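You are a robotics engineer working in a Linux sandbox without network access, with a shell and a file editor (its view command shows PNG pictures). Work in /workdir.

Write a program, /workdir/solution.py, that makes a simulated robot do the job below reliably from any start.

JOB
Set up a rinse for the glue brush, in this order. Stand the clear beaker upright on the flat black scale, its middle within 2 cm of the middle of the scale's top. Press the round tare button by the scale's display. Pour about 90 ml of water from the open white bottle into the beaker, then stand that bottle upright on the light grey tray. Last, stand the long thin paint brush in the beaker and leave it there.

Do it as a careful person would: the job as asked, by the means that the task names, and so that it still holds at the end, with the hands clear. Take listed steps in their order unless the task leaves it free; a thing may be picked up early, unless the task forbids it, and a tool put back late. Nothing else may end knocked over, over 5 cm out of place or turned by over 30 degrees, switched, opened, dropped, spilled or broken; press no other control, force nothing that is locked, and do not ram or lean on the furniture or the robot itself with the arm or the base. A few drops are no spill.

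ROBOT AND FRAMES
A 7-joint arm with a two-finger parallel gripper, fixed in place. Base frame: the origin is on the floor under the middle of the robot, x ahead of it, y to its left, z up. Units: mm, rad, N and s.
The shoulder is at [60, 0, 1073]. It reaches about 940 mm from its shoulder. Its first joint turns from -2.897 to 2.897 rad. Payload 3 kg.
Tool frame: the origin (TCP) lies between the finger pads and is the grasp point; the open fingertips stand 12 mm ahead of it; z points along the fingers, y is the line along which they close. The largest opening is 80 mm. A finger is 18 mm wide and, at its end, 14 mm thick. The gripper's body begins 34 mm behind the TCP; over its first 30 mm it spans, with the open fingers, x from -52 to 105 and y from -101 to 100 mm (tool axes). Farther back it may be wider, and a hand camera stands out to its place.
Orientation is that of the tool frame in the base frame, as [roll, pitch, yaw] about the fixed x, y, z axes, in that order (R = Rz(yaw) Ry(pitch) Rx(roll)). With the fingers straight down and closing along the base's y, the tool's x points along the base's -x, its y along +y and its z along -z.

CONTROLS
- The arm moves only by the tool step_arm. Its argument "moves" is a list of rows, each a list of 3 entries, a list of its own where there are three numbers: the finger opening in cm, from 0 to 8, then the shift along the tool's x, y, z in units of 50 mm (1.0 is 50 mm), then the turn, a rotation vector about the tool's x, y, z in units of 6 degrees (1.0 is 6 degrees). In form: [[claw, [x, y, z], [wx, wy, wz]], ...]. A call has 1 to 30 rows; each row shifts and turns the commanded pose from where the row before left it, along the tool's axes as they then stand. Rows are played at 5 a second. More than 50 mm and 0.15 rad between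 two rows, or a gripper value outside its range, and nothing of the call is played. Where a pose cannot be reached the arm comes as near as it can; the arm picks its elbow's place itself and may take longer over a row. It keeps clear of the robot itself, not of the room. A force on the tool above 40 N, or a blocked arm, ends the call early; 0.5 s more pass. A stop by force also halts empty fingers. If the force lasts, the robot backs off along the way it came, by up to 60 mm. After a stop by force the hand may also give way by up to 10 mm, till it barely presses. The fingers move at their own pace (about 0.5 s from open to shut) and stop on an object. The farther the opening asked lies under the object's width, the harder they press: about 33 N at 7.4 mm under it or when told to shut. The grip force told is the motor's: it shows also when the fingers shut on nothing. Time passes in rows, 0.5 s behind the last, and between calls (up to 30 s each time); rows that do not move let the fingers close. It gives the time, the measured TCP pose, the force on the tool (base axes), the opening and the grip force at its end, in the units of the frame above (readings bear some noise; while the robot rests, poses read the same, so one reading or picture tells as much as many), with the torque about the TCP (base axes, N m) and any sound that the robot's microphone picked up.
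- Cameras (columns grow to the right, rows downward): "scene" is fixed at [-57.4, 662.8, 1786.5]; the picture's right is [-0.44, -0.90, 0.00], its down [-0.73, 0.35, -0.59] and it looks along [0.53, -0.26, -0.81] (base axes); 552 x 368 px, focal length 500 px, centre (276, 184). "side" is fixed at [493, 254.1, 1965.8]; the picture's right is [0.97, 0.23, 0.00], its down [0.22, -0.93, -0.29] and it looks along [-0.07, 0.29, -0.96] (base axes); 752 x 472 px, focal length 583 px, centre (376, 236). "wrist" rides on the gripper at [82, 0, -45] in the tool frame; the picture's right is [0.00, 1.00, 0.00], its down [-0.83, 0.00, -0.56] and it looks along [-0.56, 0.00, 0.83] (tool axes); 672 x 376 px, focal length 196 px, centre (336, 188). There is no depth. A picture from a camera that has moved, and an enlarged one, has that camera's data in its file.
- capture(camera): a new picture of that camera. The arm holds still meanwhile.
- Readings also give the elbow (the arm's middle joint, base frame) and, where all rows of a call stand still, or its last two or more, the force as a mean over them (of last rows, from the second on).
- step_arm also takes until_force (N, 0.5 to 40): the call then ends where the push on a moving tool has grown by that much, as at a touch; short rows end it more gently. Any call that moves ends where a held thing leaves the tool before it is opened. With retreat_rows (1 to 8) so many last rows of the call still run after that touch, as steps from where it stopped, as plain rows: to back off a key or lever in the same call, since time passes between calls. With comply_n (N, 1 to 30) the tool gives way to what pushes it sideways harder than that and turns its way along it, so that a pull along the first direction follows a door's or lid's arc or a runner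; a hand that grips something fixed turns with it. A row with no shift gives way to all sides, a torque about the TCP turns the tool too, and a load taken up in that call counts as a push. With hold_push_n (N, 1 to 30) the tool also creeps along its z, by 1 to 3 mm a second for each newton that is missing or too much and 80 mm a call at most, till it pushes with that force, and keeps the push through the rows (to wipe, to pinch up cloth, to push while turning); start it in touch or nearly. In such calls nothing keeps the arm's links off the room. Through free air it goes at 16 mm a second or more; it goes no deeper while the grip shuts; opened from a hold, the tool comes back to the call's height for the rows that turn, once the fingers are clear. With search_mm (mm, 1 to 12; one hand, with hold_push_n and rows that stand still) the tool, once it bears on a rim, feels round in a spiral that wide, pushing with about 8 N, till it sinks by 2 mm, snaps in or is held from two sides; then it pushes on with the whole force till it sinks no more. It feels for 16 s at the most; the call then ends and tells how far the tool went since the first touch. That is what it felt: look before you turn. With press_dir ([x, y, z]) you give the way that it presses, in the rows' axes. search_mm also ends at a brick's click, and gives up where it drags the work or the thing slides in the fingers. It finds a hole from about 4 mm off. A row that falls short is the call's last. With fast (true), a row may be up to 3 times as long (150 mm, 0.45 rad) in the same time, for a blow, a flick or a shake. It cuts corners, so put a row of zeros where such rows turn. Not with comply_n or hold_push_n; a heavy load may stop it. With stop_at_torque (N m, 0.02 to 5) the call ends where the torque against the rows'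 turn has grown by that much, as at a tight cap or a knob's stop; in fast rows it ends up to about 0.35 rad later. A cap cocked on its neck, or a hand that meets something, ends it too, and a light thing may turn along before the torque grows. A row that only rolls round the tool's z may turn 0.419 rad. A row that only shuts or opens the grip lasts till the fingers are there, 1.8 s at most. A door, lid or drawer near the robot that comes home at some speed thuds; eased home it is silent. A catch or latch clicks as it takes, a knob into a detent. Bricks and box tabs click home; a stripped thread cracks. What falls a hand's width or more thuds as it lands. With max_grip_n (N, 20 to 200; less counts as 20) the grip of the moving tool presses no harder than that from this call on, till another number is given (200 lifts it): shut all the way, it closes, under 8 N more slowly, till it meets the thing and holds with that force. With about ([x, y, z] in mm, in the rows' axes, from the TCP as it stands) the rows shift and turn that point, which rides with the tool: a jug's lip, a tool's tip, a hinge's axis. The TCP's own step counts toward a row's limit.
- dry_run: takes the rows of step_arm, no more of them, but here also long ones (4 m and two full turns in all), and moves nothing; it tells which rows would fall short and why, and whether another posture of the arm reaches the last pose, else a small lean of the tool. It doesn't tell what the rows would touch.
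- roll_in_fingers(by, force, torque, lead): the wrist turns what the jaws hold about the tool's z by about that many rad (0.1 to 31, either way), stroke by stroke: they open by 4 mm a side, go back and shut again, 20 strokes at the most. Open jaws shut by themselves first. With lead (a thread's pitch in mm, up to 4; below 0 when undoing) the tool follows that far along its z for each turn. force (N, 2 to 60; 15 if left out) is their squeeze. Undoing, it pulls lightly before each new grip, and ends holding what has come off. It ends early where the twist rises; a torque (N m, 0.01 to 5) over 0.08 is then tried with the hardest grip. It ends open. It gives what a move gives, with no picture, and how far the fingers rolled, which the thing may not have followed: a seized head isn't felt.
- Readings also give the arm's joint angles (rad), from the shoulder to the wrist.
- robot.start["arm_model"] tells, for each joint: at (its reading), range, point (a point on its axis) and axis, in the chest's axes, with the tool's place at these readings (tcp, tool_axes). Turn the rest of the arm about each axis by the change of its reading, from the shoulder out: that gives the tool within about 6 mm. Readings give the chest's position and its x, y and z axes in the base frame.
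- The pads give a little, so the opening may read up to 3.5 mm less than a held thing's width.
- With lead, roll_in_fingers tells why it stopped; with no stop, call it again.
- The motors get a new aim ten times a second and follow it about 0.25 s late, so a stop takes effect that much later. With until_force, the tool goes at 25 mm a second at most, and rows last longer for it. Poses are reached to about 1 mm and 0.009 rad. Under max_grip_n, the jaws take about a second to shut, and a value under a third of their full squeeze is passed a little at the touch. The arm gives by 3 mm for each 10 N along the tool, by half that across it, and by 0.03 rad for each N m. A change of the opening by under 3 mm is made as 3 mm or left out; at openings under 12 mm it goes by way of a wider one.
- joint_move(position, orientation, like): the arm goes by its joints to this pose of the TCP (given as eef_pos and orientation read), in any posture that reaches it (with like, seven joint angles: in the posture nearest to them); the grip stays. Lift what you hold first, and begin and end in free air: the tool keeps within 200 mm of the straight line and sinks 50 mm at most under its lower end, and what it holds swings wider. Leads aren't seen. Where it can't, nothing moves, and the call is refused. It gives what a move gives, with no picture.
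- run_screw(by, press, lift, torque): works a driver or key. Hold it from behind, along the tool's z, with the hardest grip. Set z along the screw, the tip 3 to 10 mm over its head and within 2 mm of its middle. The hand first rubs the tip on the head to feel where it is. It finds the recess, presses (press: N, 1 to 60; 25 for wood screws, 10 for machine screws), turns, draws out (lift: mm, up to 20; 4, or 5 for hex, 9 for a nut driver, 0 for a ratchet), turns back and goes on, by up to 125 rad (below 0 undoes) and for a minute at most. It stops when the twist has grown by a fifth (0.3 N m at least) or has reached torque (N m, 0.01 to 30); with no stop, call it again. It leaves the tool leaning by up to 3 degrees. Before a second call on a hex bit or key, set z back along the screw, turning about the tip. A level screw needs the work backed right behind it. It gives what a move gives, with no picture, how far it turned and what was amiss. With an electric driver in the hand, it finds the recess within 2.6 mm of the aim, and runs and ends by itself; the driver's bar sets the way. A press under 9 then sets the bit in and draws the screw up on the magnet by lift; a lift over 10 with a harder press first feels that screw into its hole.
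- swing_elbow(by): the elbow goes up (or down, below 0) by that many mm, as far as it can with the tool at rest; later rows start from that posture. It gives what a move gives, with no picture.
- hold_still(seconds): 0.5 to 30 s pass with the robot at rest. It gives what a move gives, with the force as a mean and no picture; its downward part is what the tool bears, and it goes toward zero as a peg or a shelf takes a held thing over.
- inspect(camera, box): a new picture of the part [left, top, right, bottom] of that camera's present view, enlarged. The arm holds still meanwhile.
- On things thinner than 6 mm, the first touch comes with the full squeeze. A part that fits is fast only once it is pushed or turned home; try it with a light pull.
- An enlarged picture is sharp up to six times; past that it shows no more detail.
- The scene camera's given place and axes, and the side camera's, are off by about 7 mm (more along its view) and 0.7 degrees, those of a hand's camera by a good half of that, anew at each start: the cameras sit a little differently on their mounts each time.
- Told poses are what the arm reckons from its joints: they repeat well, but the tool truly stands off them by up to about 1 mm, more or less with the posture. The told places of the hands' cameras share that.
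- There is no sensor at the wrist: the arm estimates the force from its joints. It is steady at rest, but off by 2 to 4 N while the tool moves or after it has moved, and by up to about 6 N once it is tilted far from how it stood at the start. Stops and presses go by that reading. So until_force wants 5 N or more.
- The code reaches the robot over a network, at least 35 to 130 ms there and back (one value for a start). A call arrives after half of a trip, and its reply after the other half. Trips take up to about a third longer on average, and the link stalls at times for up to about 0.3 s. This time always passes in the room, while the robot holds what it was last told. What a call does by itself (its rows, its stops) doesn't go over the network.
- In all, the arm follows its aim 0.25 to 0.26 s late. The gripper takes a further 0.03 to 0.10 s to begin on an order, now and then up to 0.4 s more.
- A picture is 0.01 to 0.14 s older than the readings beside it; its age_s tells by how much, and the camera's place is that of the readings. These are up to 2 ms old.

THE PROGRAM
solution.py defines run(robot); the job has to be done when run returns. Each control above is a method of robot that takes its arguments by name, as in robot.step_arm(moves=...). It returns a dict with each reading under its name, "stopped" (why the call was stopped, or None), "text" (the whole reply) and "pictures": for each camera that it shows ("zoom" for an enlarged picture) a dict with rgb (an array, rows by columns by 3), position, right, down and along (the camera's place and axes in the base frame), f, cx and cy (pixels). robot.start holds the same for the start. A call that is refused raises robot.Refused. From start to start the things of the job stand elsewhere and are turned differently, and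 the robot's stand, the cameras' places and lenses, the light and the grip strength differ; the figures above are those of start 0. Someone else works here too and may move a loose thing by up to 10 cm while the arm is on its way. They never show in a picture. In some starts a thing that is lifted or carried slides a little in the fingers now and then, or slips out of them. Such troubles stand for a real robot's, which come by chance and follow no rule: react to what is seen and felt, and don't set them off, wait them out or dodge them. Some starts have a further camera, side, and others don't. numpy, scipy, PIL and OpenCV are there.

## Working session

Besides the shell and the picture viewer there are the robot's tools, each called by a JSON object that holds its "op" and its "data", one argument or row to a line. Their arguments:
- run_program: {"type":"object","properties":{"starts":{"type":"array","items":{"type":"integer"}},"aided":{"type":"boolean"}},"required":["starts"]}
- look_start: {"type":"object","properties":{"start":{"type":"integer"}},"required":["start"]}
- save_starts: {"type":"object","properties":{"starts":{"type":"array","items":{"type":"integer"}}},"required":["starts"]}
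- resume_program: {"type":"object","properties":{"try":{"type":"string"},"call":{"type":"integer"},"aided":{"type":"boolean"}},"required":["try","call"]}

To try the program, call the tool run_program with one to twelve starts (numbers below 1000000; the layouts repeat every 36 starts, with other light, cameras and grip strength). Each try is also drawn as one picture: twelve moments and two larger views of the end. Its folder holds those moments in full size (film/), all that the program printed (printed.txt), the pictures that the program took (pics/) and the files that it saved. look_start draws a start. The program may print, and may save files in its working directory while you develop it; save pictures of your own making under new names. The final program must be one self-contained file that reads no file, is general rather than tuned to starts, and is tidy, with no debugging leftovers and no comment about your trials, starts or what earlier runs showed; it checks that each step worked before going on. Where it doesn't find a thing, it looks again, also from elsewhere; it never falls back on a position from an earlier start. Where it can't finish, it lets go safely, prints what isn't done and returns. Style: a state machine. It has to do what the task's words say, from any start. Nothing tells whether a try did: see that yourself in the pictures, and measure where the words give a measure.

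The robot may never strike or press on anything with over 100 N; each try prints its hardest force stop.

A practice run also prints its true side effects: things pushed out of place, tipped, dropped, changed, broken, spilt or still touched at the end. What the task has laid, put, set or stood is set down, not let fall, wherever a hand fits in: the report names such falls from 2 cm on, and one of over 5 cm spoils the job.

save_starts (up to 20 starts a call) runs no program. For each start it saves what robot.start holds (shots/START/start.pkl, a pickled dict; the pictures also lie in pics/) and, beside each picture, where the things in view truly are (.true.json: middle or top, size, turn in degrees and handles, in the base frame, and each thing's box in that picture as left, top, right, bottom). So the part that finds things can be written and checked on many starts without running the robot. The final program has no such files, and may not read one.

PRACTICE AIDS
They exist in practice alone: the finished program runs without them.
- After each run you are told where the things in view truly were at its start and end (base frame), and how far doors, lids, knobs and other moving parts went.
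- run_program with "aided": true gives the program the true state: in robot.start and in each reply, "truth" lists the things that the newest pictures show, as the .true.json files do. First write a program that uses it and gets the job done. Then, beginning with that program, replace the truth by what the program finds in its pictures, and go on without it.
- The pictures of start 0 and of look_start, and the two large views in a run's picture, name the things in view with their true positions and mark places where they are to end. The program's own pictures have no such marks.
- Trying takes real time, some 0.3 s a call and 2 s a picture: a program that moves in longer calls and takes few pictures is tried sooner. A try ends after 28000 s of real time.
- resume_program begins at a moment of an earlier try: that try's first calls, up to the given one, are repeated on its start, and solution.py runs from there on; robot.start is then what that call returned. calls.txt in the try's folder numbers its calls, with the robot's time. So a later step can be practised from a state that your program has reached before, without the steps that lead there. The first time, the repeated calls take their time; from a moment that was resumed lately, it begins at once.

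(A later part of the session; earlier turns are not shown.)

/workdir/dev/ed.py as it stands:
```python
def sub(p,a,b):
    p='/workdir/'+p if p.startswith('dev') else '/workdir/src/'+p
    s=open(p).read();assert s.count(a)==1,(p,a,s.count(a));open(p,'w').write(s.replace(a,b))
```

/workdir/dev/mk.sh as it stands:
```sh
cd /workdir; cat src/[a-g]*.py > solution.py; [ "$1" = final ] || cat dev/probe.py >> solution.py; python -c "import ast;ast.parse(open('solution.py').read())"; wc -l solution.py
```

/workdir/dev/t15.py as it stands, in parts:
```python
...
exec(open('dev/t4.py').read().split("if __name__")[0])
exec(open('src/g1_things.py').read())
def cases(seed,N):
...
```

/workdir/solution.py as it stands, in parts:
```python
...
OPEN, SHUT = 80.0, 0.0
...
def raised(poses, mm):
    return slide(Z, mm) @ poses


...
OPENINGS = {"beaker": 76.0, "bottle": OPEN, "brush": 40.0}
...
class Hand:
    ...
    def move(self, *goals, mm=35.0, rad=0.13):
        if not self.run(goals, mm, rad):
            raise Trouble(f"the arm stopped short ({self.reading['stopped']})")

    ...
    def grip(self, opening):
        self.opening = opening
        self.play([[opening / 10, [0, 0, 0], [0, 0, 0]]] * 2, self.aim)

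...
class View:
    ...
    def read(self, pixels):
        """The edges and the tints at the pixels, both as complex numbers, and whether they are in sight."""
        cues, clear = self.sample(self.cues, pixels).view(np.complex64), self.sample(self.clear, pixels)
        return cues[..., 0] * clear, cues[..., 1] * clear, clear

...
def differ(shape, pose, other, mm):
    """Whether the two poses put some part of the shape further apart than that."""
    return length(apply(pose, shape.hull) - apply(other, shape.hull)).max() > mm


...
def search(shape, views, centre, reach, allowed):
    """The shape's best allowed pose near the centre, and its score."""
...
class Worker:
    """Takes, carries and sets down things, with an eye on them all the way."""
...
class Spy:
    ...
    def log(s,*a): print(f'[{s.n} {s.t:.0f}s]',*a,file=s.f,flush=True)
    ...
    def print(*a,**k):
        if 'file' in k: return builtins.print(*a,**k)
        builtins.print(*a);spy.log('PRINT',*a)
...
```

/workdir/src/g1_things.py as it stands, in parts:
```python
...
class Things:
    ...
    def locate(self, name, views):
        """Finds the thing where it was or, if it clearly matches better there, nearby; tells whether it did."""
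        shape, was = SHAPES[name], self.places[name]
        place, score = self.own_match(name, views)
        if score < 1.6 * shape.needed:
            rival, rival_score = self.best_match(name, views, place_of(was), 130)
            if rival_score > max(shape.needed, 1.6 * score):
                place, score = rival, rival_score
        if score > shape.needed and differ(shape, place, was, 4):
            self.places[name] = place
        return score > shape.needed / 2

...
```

```bash
cd /workdir; cat > dev/sab_slide.py <<'E'
def SABOTAGE(job,spy):
    done=Counter();T=Worker.take
    def take(self,name,*a):
        T(self,name,*a);done[name]+=1
        mm={('beaker',1):20,('bottle',1):33,('bottle',2):22}.get((name,done[name]))
        if mm:
            spy.log('SABOTAGE',name,mm);self.hand.grip(OPENINGS[name]);self.hand.move(raised(self.hand.aim,mm));self.hand.grip(SHUT);spy.log('  width',self.hand.width)
    Worker.take=take
E
sh dev/mk.sh; cat dev/sab_slide.py >> solution.py
```

```text
1885 solution.py
```

{"op": "run_program", "data": {
  "starts": [30,7,25,14],
  "aided": true
}}

```text
start 30: the program ran to its end; ended at 611 s after 464 calls; force stops 0; side effects: none; picture: runs/043_start30/film.png
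truly, at the start (base frame, mm): beaker middle [574.0, 511.0, 938.0], turned -11.0 degrees; bench scale middle [723.0, 352.0, 909.0], turned 2.0 degrees; bench scale tare button middle [781.0, 268.0, 919.0], slid to -0.0 (shut 0.0, open 2.0); rinse water bottle middle [526.0, 262.0, 974.0], turned 129.0 degrees; parts tray middle [133.0, 611.0, 905.0], turned -36.0 degrees; small paint brush middle [156.0, 439.0, 905.0], turned -45.0 degrees; red emergency stop button middle [320.0, 667.0, 965.0], slid to 0.0 (shut 0.0, open 6.0); main switch middle [369.0, 701.0, 954.0], turned to 90.0 degrees (shut 0.0, open 90.0); blue reset button middle [267.0, 727.0, 950.0], slid to -0.0 (shut 0.0, open 3.0)
truly, at the end (base frame, mm): beaker middle [725.0, 352.0, 956.0], turned 10.0 degrees; bench scale middle [723.0, 352.0, 909.0], turned 2.0 degrees; bench scale tare button middle [781.0, 268.0, 919.0], slid to -0.0 (shut 0.0, open 2.0); rinse water bottle middle [131.0, 610.0, 981.0], turned 170.0 degrees; parts tray middle [133.0, 611.0, 905.0], turned -36.0 degrees; small paint brush middle [719.0, 387.0, 1018.0], turned -81.0 degrees; lid middle [552.0, 127.0, 908.0], turned -45.0 degrees; purple start button middle [622.0, 608.0, 1015.0], slid to -0.0 (shut 0.0, open 3.0); cure time dial middle [559.0, 672.0, 1019.0], turned to 0.0 degrees (shut 0.0, open 110.0)
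truly, parts that move: bench scale tare button slides from 0 (shut) to 2 (open) mm: -0 at the start, -0 to 1.5 on the way, -0 at the end; red emergency stop button slides from 0 (shut) to 6 (open) mm: 0 at the start, 0 to 0 on the way, 0 at the end; main switch turns from 0 (shut) to 90 (open) degrees: 90 at the start, 90 to 90 on the way, 90 at the end; blue reset button slides from 0 (shut) to 3 (open) mm: -0 at the start, -0 to -0 on the way, -0 at the end; purple start button slides from 0 (shut) to 3 (open) mm: -0 at the start, -0 to -0 on the way, -0 at the end; cure time dial turns from 0 (shut) to 110 (open) degrees: 0 at the start, 0 to 0 on the way, 0 at the end; curing drawer slides from 0 (shut) to 115 (open) mm: 0 at the start, 0 to 0 on the way, 0 at the end; conveyor switch turns from 0 (shut) to 70 (open) degrees: 0 at the start, 0 to 0 on the way, 0 at the end
place_beaker: the beaker has slid or turned in the fingers
pour: the bottle has slipped
pour: the bottle has slid or turned in the fingers
pour: the arm stopped short (stopped in row 3: the held thing left the tool; the commanded pose is now the measured one)
poured 90.4 g
place_brush: the arm stopped short (stopped in row 3: the held thing left the tool; the commanded pose is now the measured one)
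place_brush: the arm stopped short (stopped in row 3: the held thing left the tool; the commanded pose is now the measured one)
all done

start 7: the program ran to its end; ended at 448 s after 379 calls; force stops 0; side effects: none; picture: runs/043_start7/film.png
truly, at the start (base frame, mm): beaker middle [320.0, 506.0, 938.0], turned 140.0 degrees; bench scale middle [675.0, 340.0, 909.0], turned -5.0 degrees; bench scale tare button middle [722.0, 250.0, 919.0], slid to -0.0 (shut 0.0, open 2.0); rinse water bottle middle [374.0, 292.0, 974.0], turned -123.0 degrees; parts tray middle [228.0, 443.0, 905.0], turned 152.0 degrees; small paint brush middle [129.0, 522.0, 905.0], turned -125.0 degrees; red emergency stop button middle [250.0, 667.0, 965.0], slid to 0.0 (shut 0.0, open 6.0); purple start button middle [552.0, 608.0, 1015.0], slid to -0.0 (shut 0.0, open 3.0)
truly, at the end (base frame, mm): beaker middle [676.0, 341.0, 956.0], turned 149.0 degrees; bench scale middle [675.0, 340.0, 909.0], turned -5.0 degrees; bench scale tare button middle [722.0, 250.0, 919.0], slid to -0.0 (shut 0.0, open 2.0); rinse water bottle middle [229.0, 443.0, 981.0], turned -94.0 degrees; parts tray middle [228.0, 443.0, 905.0], turned 152.0 degrees; small paint brush middle [707.0, 323.0, 1018.0], turned 150.0 degrees; lid middle [481.0, 127.0, 908.0], turned -45.0 degrees; purple start button middle [552.0, 608.0, 1015.0], slid to -0.0 (shut 0.0, open 3.0); cure time dial middle [488.0, 672.0, 1019.0], turned to 0.0 degrees (shut 0.0, open 110.0)
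truly, parts that move: bench scale tare button slides from 0 (shut) to 2 (open) mm: -0 at the start, -0 to 1.5 on the way, -0 at the end; red emergency stop button slides from 0 (shut) to 6 (open) mm: 0 at the start, 0 to 0 on the way, 0 at the end; purple start button slides from 0 (shut) to 3 (open) mm: -0 at the start, -0 to -0 on the way, -0 at the end; cure time dial turns from 0 (shut) to 110 (open) degrees: 0 at the start, 0 to 0 on the way, 0 at the end; curing drawer slides from 0 (shut) to 115 (open) mm: 0 at the start, 0 to 0 on the way, 0 at the end; main switch turns from 0 (shut) to 90 (open) degrees: 90 at the start, 90 to 90 on the way, 90 at the end; conveyor switch turns from 0 (shut) to 70 (open) degrees: 0 at the start, 0 to 0 on the way, 0 at the end; blue reset button slides from 0 (shut) to 3 (open) mm: -0 at the start, -0 to -0 on the way, -0 at the end
place_beaker: the beaker has slid or turned in the fingers
pour: the bottle has slipped
pour: the bottle has slid or turned in the fingers
poured 91.7 g
all done

start 25: the program ran to its end; ended at 625 s after 470 calls; force stops 0; side effects: none; picture: runs/043_start25/film.png
truly, at the start (base frame, mm): beaker middle [426.0, -160.0, 938.0], turned 159.0 degrees; bench scale middle [705.0, -224.0, 909.0], turned -51.0 degrees; bench scale tare button middle [672.0, -321.0, 919.0], slid to -0.0 (shut 0.0, open 2.0); rinse water bottle middle [469.0, 153.0, 974.0], turned 89.0 degrees; parts tray middle [475.0, 362.0, 905.0], turned 14.0 degrees; small paint brush middle [370.0, 200.0, 905.0], turned -90.0 degrees; lid middle [430.0, -300.0, 908.0], turned -90.0 degrees
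truly, at the end (base frame, mm): beaker middle [707.0, -222.0, 956.0], turned 109.0 degrees; bench scale middle [705.0, -224.0, 909.0], turned -51.0 degrees; bench scale tare button middle [672.0, -321.0, 919.0], slid to -0.0 (shut 0.0, open 2.0); rinse water bottle middle [474.0, 361.0, 981.0], turned 105.0 degrees; parts tray middle [475.0, 362.0, 905.0], turned 14.0 degrees; small paint brush middle [719.0, -189.0, 1018.0], turned -111.0 degrees; purple start button middle [820.0, -10.0, 1015.0], slid to -0.0 (shut 0.0, open 3.0); lid middle [430.0, -300.0, 908.0], turned -90.0 degrees; cure time dial middle [820.0, 80.0, 1019.0], turned to 0.0 degrees (shut 0.0, open 110.0); curing drawer middle [810.0, 35.0, 927.0], slid to 0.0 (shut 0.0, open 115.0)
truly, parts that move: bench scale tare button slides from 0 (shut) to 2 (open) mm: -0 at the start, -0 to 1.5 on the way, -0 at the end; purple start button slides from 0 (shut) to 3 (open) mm: -0 at the start, -0 to -0 on the way, -0 at the end; cure time dial turns from 0 (shut) to 110 (open) degrees: 0 at the start, 0 to 0 on the way, 0 at the end; curing drawer slides from 0 (shut) to 115 (open) mm: 0 at the start, 0 to 0 on the way, 0 at the end; red emergency stop button slides from 0 (shut) to 6 (open) mm: 0 at the start, 0 to 0 on the way, 0 at the end; main switch turns from 0 (shut) to 90 (open) degrees: 90 at the start, 90 to 90 on the way, 90 at the end; conveyor switch turns from 0 (shut) to 70 (open) degrees: 0 at the start, 0 to 0 on the way, 0 at the end; blue reset button slides from 0 (shut) to 3 (open) mm: -0 at the start, -0 to -0 on the way, -0 at the end
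place_beaker: the beaker has slid or turned in the fingers
take_beaker: the beaker isn't where it was
take_beaker: the beaker isn't where it was
take_beaker: the beaker isn't where it was
pour: the arm stopped short (stopped in row 3: the held thing left the tool; the commanded pose is now the measured one)
pour: the bottle has slid or turned in the fingers
pour: the arm stopped short (stopped in row 3: the held thing left the tool; the commanded pose is now the measured one)
poured 90.9 g
place_brush: the arm stopped short (stopped in row 3: the held thing left the tool; the commanded pose is now the measured one)
all done

start 14: the program ran to its end; ended at 558 s after 448 calls; force stops 0; side effects: none; picture: runs/043_start14/film.png
truly, at the start (base frame, mm): beaker middle [411.0, 678.0, 938.0], turned -44.0 degrees; bench scale middle [714.0, 382.0, 909.0], turned -19.0 degrees; bench scale tare button middle [739.0, 283.0, 919.0], slid to -0.0 (shut 0.0, open 2.0); rinse water bottle middle [446.0, 306.0, 974.0], turned 86.0 degrees; parts tray middle [292.0, 499.0, 905.0], turned -66.0 degrees; small paint brush middle [92.0, 561.0, 905.0], turned 139.0 degrees
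truly, at the end (base frame, mm): beaker middle [716.0, 385.0, 956.0], turned 10.0 degrees; bench scale middle [714.0, 382.0, 909.0], turned -19.0 degrees; bench scale tare button middle [739.0, 283.0, 919.0], slid to -0.0 (shut 0.0, open 2.0); rinse water bottle middle [291.0, 499.0, 981.0], turned 146.0 degrees; parts tray middle [292.0, 499.0, 905.0], turned -66.0 degrees; small paint brush middle [748.0, 369.0, 1018.0], turned 151.0 degrees; lid middle [516.0, 163.0, 908.0], turned -45.0 degrees; purple start button middle [587.0, 644.0, 1015.0], slid to -0.0 (shut 0.0, open 3.0)
truly, parts that move: bench scale tare button slides from 0 (shut) to 2 (open) mm: -0 at the start, -0 to 1.4 on the way, -0 at the end; purple start button slides from 0 (shut) to 3 (open) mm: -0 at the start, -0 to -0 on the way, -0 at the end; cure time dial turns from 0 (shut) to 110 (open) degrees: 0 at the start, 0 to 0 on the way, 0 at the end; red emergency stop button slides from 0 (shut) to 6 (open) mm: 0 at the start, 0 to 0 on the way, 0 at the end; curing drawer slides from 0 (shut) to 115 (open) mm: 0 at the start, 0 to 0 on the way, 0 at the end; main switch turns from 0 (shut) to 90 (open) degrees: 90 at the start, 90 to 90 on the way, 90 at the end; conveyor switch turns from 0 (shut) to 70 (open) degrees: 0 at the start, 0 to 0 on the way, 0 at the end; blue reset button slides from 0 (shut) to 3 (open) mm: -0 at the start, -0 to -0 on the way, -0 at the end
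place_beaker: the beaker has slid or turned in the fingers
pour: the bottle has slipped
pour: the bottle has slid or turned in the fingers
pour: the bottle has slid or turned in the fingers
recover: the bottle has slipped
pour: the bottle has slid or turned in the fingers
poured 92.7 g
all done
```

```bash
cd /workdir; grep -v "  find\|  grams" runs/043_start25/log.txt | cut -c1-170 | sed -n 1,52p; echo; grep -v "  watch\|  find\|  grams\|  locate" runs/043_start14/log.txt | cut -c1-170 | sed -n 18,70p
```

```text
[0 0s] STATE survey cpu 0
[18 28s]   errs beaker [-0.8 -1.7] scale [-1.1 -1.2] -0.6 bottle [-0.3 -0.4] tray [-1.3 -0.2] 0.4 brush [-0.1  0.8] -0.9 corr [-0.7  3.8  3. ]
[18 28s] STATE take_beaker cpu 26
[21 53s]   watch  scale 0.60 tray 0.49 bottle 0.61 beaker 0.43 brush 0.31 | beaker [-0.8 -1.7]
[23 55s]   watch  scale 0.66 tray 0.44 beaker 0.36 brush 0.24 | beaker [-0.8 -1.7]
[25 59s]   watch  scale 0.60 tray 0.40 beaker 0.26/0.26 brush 0.20 | beaker [-0.8 -1.7]
[27 62s]   watch  scale 0.48 beaker 0.15/0.15 brush 0.19 | beaker [-0.8 -1.7]
[28 64s] SABOTAGE beaker 20
[30 66s] TRUE SLIDE beaker [-0.3 -0.1 19.4] total [-0.3 -0.1 19.4] tilt 0 z 938.0 w 76.0
[31 67s]   width 58.0
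[31 67s] STATE place_beaker cpu 31
[33 69s]   FOLLOWED beaker [  1.5   1.  -18. ] [0. 0. 0.] err [-2.8 -2.2  1. ] tilt 0.5/0
[33 69s]   watch  | scale [-1.1 -1.2] -0.6
[33 69s] PRINT place_beaker: the beaker has slid or turned in the fingers
[33 69s] STATE recover cpu 32
[38 78s] STOP step_arm stopped in row 26: the force on the tool changed by as much as was asked; the commanded pose now lies on the r [426.1, -161.6, 975.0] [0.5, -1.4, 3
[50 91s]   locate  beaker 0.38 True
[50 91s]   errs beaker [-1.7 -4.6] scale [-1.1 -1.2] -0.6 bottle [-0.3 -0.4] tray [-1.3 -0.2] 0.4 brush [-0.1  0.8] -0.9 corr [-0.7  3.8  3. ]
[50 91s] STATE take_beaker cpu 34
[53 96s]   watch  scale 0.68 beaker 0.41 | beaker [-1.7 -4.6]
[55 98s]   watch  scale 0.70 beaker 0.30/0.30 | beaker [-1.7 -4.6]
[57 102s]   watch  scale 0.64 beaker 0.26/0.26 | beaker [-1.7 -4.6]
[59 105s]   watch  scale 0.58 beaker 0.17/0.17 | beaker [-1.7 -4.6]
[59 105s] PRINT take_beaker: the beaker isn't where it was
[59 105s] STATE recover cpu 38
[69 118s]   locate  beaker 0.40 True
[69 118s]   errs beaker [-1.7 -4.6] scale [-1.1 -1.2] -0.6 bottle [-0.3 -0.4] tray [-1.3 -0.2] 0.4 brush [-0.1  0.8] -0.9 corr [-0.7  3.8  3. ]
[69 118s] STATE take_beaker cpu 38
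[72 124s]   watch  scale 0.68 beaker 0.38 | beaker [-1.7 -4.6]
[74 125s]   watch  scale 0.70 beaker 0.28/0.28 | beaker [-1.7 -4.6]
[76 129s]   watch  scale 0.65 beaker 0.27/0.27 | beaker [-1.7 -4.6]
[78 132s]   watch  scale 0.57 beaker 0.16/0.17 | beaker [-1.7 -4.6]
[78 132s] PRINT take_beaker: the beaker isn't where it was
[78 132s] STATE recover cpu 42
[88 146s]   locate  beaker 0.40 True
[88 146s]   errs beaker [-1.7 -4.6] scale [-1.1 -1.2] -0.6 bottle [-0.3 -0.4] tray [-1.3 -0.2] 0.4 brush [-0.1  0.8] -0.9 corr [-0.7  3.8  3. ]
[88 146s] STATE take_beaker cpu 42
[91 151s]   watch  scale 0.68 beaker 0.42 | beaker [-1.7 -4.6]
[93 153s]   watch  scale 0.71 beaker 0.28/0.28 | beaker [-1.7 -4.6]
[95 156s]   watch  scale 0.65 beaker 0.25/0.25 | beaker [-1.7 -4.6]
[97 159s]   watch  scale 0.58 beaker 0.18/0.18 | beaker [-1.7 -4.6]
[97 159s] PRINT take_beaker: the beaker isn't where it was
[97 159s] STATE recover cpu 47
[107 173s]   locate  beaker 0.39 True
[107 173s]   errs beaker [-1.7 -4.6] scale [-1.1 -1.2] -0.6 bottle [-0.3 -0.4] tray [-1.3 -0.2] 0.4 brush [-0.1  0.8] -0.9 corr [-0.7  3.8  3. ]
[107 173s] STATE take_beaker cpu 47
[110 178s]   watch  scale 0.68 | beaker [-1.7 -4.6]
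[112 180s]   watch  scale 0.72 | beaker [-1.7 -4.6]
[114 184s]   watch  scale 0.64 | beaker [-1.7 -4.6]
[116 186s]   watch  scale 0.57 | beaker [-1.7 -4.6]
[117 188s] STATE place_beaker cpu 51
[119 189s]   watch  scale 0.62 | scale [-1.1 -1.2] -0.6

[88 129s] STATE tare cpu 39
[99 146s] STOP step_arm stopped in row 12: the force on the tool changed by as much as was asked; the commanded pose now lies on the r [739.5, 283.6, 931.6] [1.1, -1.1, 5
[99 146s] heard: click
[103 147s] STATE take_bottle cpu 40
[114 171s] SABOTAGE bottle 33
[116 173s] TRUE SLIDE bottle [-28.    0.1  15.8] total [-28.    0.1  15.8] tilt 0 z 974.0 w 80.0
[117 174s] TRUE SLIDE bottle [-4.3 -0.2  2. ] total [-32.2  -0.1  17.8] tilt 0 z 974.0 w 48.7
[117 174s]   width 48.7
[117 174s] STATE pour cpu 49
[118 176s] TRUE SLIDE bottle [-2.5 -0.8  2.1] total [-34.7  -0.8  19.9] tilt 0 z 974.0 w 45.3
[119 176s] PRINT pour: the bottle has slipped
[119 176s] STATE recover cpu 49
[121 179s] TRUE SLIDE bottle [-3.1  0.6  1.7] total [-37.8  -0.2  21.5] tilt 0 z 974.0 w 42.2
[121 179s] STOP step_arm stopped in row 3: the force on the tool changed by as much as was asked; the commanded pose now lies on the ro [449.8, 305.0, 1028.6] [1.7, -0.7,
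[133 196s]   errs beaker [-2.2 -0.4] scale [1.8 0.6] -0.0 bottle [0.7 0.6] tray [0.6 0.1] 0.1 brush [0.1 1.8] -0.1 corr [1.4 3.2 6.5]
[133 196s] STATE take_bottle cpu 50
[143 216s] SABOTAGE bottle 22
[145 217s] TRUE SLIDE bottle [-18.6   0.2  10.5] total [-18.6   0.2  10.5] tilt 0 z 974.0 w 80.0
[146 218s]   width 58.0
[146 218s] STATE pour cpu 57
[148 220s]   FOLLOWED bottle [ -0.5  -0.3 -20.4] [-0.   0.1  0. ] err [0.3 0.4 1.6] tilt 0.1/0
[148 220s] PRINT pour: the bottle has slid or turned in the fingers
[148 220s] STATE recover cpu 58
[153 230s] STOP step_arm stopped in row 25: the force on the tool changed by as much as was asked; the commanded pose now lies on the r [451.5, 304.8, 1007.0] [1.0, -0.8,
[165 245s]   errs beaker [-2.2 -0.4] scale [1.8 0.6] -0.0 bottle [-1.1  0.6] tray [0.6 0.1] 0.1 brush [0.1 1.8] -0.1 corr [1.4 3.2 6.5]
[165 245s] STATE take_bottle cpu 60
[175 266s] STATE pour cpu 68
[184 274s] TRUE SLIDE bottle [-20.    0.2   8. ] total [-20.    0.2   8. ] tilt 0 z 992.0 w 58.9
[185 274s]   FOLLOWED bottle [ -3.1  -0.4 -19.6] [-0.  -0.1  0. ] err [0.1 1.2 1.3] tilt 0.2/0
[185 274s] PRINT pour: the bottle has slid or turned in the fingers
[185 274s] STATE recover cpu 71
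[188 279s] TRUE SLIDE bottle [-33.4 -11.5  17. ] total [-53.4 -11.3  25. ] tilt 1 z 974.0 w 58.3
[190 280s] TRUE SLIDE bottle [-1.4 11.4 -1.6] total [-54.8   0.1  23.4] tilt 0 z 974.0 w 25.1
[191 280s] PRINT recover: the bottle has slipped
[191 280s] STATE recover cpu 73
[193 283s] STOP step_arm stopped in row 4: the force on the tool changed by as much as was asked; the commanded pose now lies on the ro [628.7, 209.3, 1043.3] [1.5, 2.9, 
[205 299s]   errs beaker [1.6 1.8] scale [1.8 0.6] -0.0 bottle [1.2 0.7] tray [0.6 0.1] 0.1 brush [0.1 1.8] -0.1 corr [1.4 3.2 6.5]
[205 299s] STATE take_bottle cpu 74
[215 322s] STATE pour cpu 84
[217 323s]   FOLLOWED bottle [  2.    0.3 -23.8] [-0.  -0.5 -0. ] err [-0.1  0.3  1.2] tilt 0.4/0
[217 323s] PRINT pour: the bottle has slid or turned in the fingers
[217 323s] STATE recover cpu 85
[222 334s] STOP step_arm stopped in row 27: the force on the tool changed by as much as was asked; the commanded pose now lies on the r [633.6, 201.5, 1009.6] [1.6, 1.3, 
[234 350s]   errs beaker [1.6 1.8] scale [1.8 0.6] -0.0 bottle [-1.7  2.8] tray [0.6 0.1] 0.1 brush [0.1 1.8] -0.1 corr [1.4 3.2 6.5]
[234 350s] STATE take_bottle cpu 88
[244 371s] STATE pour cpu 97
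[317 420s] PRINT poured 92.7 g
[317 420s] STATE place_bottle cpu 104
[325 426s]   FOLLOWED bottle [-5.2 -0.3  0.4] [ 0.   0.9 -0. ] err [ 0.7 -0.4  0.8] tilt 1.1/0
[350 450s] STOP step_arm stopped in row 26: the force on the tool changed by as much as was asked; the commanded pose now lies on the r [292.7, 498.9, 992.0] [0.0, -0.8, 
[363 466s] STATE take_brush cpu 110
[373 485s] STATE place_brush cpu 115
[418 520s] TRUE SLIDE brush [ 1.7 -0.2  1.6] total [ 1.7 -0.2  1.6] tilt 68 z 1135.0 w 6.2
```

```bash
cd /workdir; cat > dev/tmp.py <<'E'
exec(open('dev/ed.py').read())
sub('g1_things.py','''differ(shape, place, was, 4):''','''differ(shape, place, was, 4 / len(views)):''')
E
python dev/tmp.py; sh dev/mk.sh final; awk 'length>120' solution.py; python - <<'E'
import ast,re
src=open('/workdir/solution.py').read();t=ast.parse(src)
names=set()
for n in ast.walk(t):
    if isinstance(n,(ast.FunctionDef,ast.ClassDef)): names.add(n.name)
    elif isinstance(n,ast.Name) and isinstance(n.ctx,ast.Store): names.add(n.id)
    elif isinstance(n,ast.alias): names.add(n.asname or n.name)
    elif isinstance(n,ast.Attribute) and isinstance(n.ctx,ast.Store): names.add(n.attr)
print([n for n in names if len(re.findall(r'\b'+n+r'\b',src))<2])
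print([l for l in src.splitlines() if re.search(r'open\(|truth|pickle|start \d|trial|debug',l)])
E
sed -n '/^class Hold/,/^class Worker/p' solution.py; cp solution.py dev/final_d.py; rm -rf dev/src_d; cp -r src dev/src_d
```

```text
1792 solution.py
['__len__', '__getitem__']
[]
class Hold:
    """A thing in the fingers; its grip is its pose in the tool's frame."""

    def __init__(self, name, grip, width):
        self.name, self.width = name, width
        self.grip = self.planned = self.taken = grip

    def slide_since(self, grip):
        """How far the fingers have slid on the thing."""
        return length(place_of(inv(self.grip)) - place_of(inv(grip)))

    def is_firm(self, width):
        """Whether the fingers, at this opening, still have the thing by the same part."""
        return width > self.width - min(4, self.width / 2) and self.slide_since(self.taken) < 28

    def follow(self, view, tool):
        """Corrects the grip where the view shows that the thing has slid or turned between the fingers."""
        judges = {"beaker": self.grip_by_outline, "bottle": self.grip_by_bore, "brush": self.grip_by_bristles}
        grip, balls = judges[self.name](view, tool), BALLS[self.name]
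        if length(moved_balls(grip, balls) - moved_balls(self.grip, balls)).max() > 5:
            self.grip = grip
        if self.slide_since(self.planned) > 12 or length(rotation_between(self.planned, self.grip)) > deg(5.5):
            self.planned = self.grip
            raise Slid(f"the {self.name} has slid or turned in the fingers")

    def grip_by_outline(self, view, tool):
        """The beaker is faint, so only a clearly better match counts."""
        x, y, sag = grid(np.arange(-4.5, 5, 1.5), [-1, 0, 1], np.arange(-32, 3))
        grips = self.grip @ shift(np.c_[x, y, sag])
        scores = scores_of(SHAPES["beaker"], tool @ grips, [view.half])
        is_clear = scores.max() > max(0.17, scores[sag >= -4].max() + 0.07)
        return grips[scores.argmax()] if is_clear else self.grip

    def grip_by_bore(self, view, tool):
        """The camera looks down the bottle's neck: the mouth tells where it is, and the far end how it leans."""
        view, mouth = replace(view, screens=()), slide(Z, BOTTLE_HEIGHT)
        for step, sags, bias in ((0.5, np.arange(-5, 3), 0), (0.7, np.arange(-40, 15), 0.015)):
            angles, aside, sag = grid(np.arange(-22, 22.1, step), np.arange(-2.5, 2.6, step), sags)
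            grips = turn(Y, deg(angles)) @ slide(Y, aside) @ self.grip @ slide(Z, sag)
            scores = view.hollow(tool @ grips, BORE_ENDS[0])
            if scores.max() > 0.6:
                break
        else:
            return self.grip
        rough = fine = grips[(scores + bias * sag + (scores > 0.6)).argmax()]   # of two rings the nearer is the mouth
        x, y, z, roll, pitch = grid([-0.3, 0, 0.3], [-0.3, 0, 0.3], [-1, 0, 1], np.arange(-2, 3), np.arange(-4, 5))
        for step in (1, 0.6, 0.3):
            changes = shift(step * np.c_[x, y, z]) @ spin(step * deg(1.5) * np.c_[roll, pitch, 0 * x])
            grips = fine @ mouth @ changes @ inv(mouth)
            near, far = [view.hollow(tool @ grips, end) for end in BORE_ENDS]
            best = (near + far).argmax()
            fine = grips[best]
        return fine if far[best] > 0.5 else rough

    def grip_by_bristles(self, view, tool):
        """The handle looks much the same however the brush swivels, so only the sight of the bristles counts."""
        angles, along = grid(np.arange(-40, 41, 2), np.arange(-8, 9, 2))
        pivot = shift(apply(self.grip, [[inv(self.grip)[0, 3], 0, BRUSH_AXIS]])[0])
        grips = pivot @ turn(Y, deg(angles)) @ inv(pivot) @ self.grip @ slide(X, along)
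        scores = scores_of(SHAPES["brush"], tool @ grips, [view.half]) - 0.002 * abs(along)
        best = grips[scores.argmax()]
        is_clear = scores.max() > max(0.25, scores[abs(angles) <= 4].max() + 0.05)
        return best if is_clear and view.half.stripe(tool @ best[None], *BRISTLES)[0].mean() > 0.2 else self.grip


class Worker:
```

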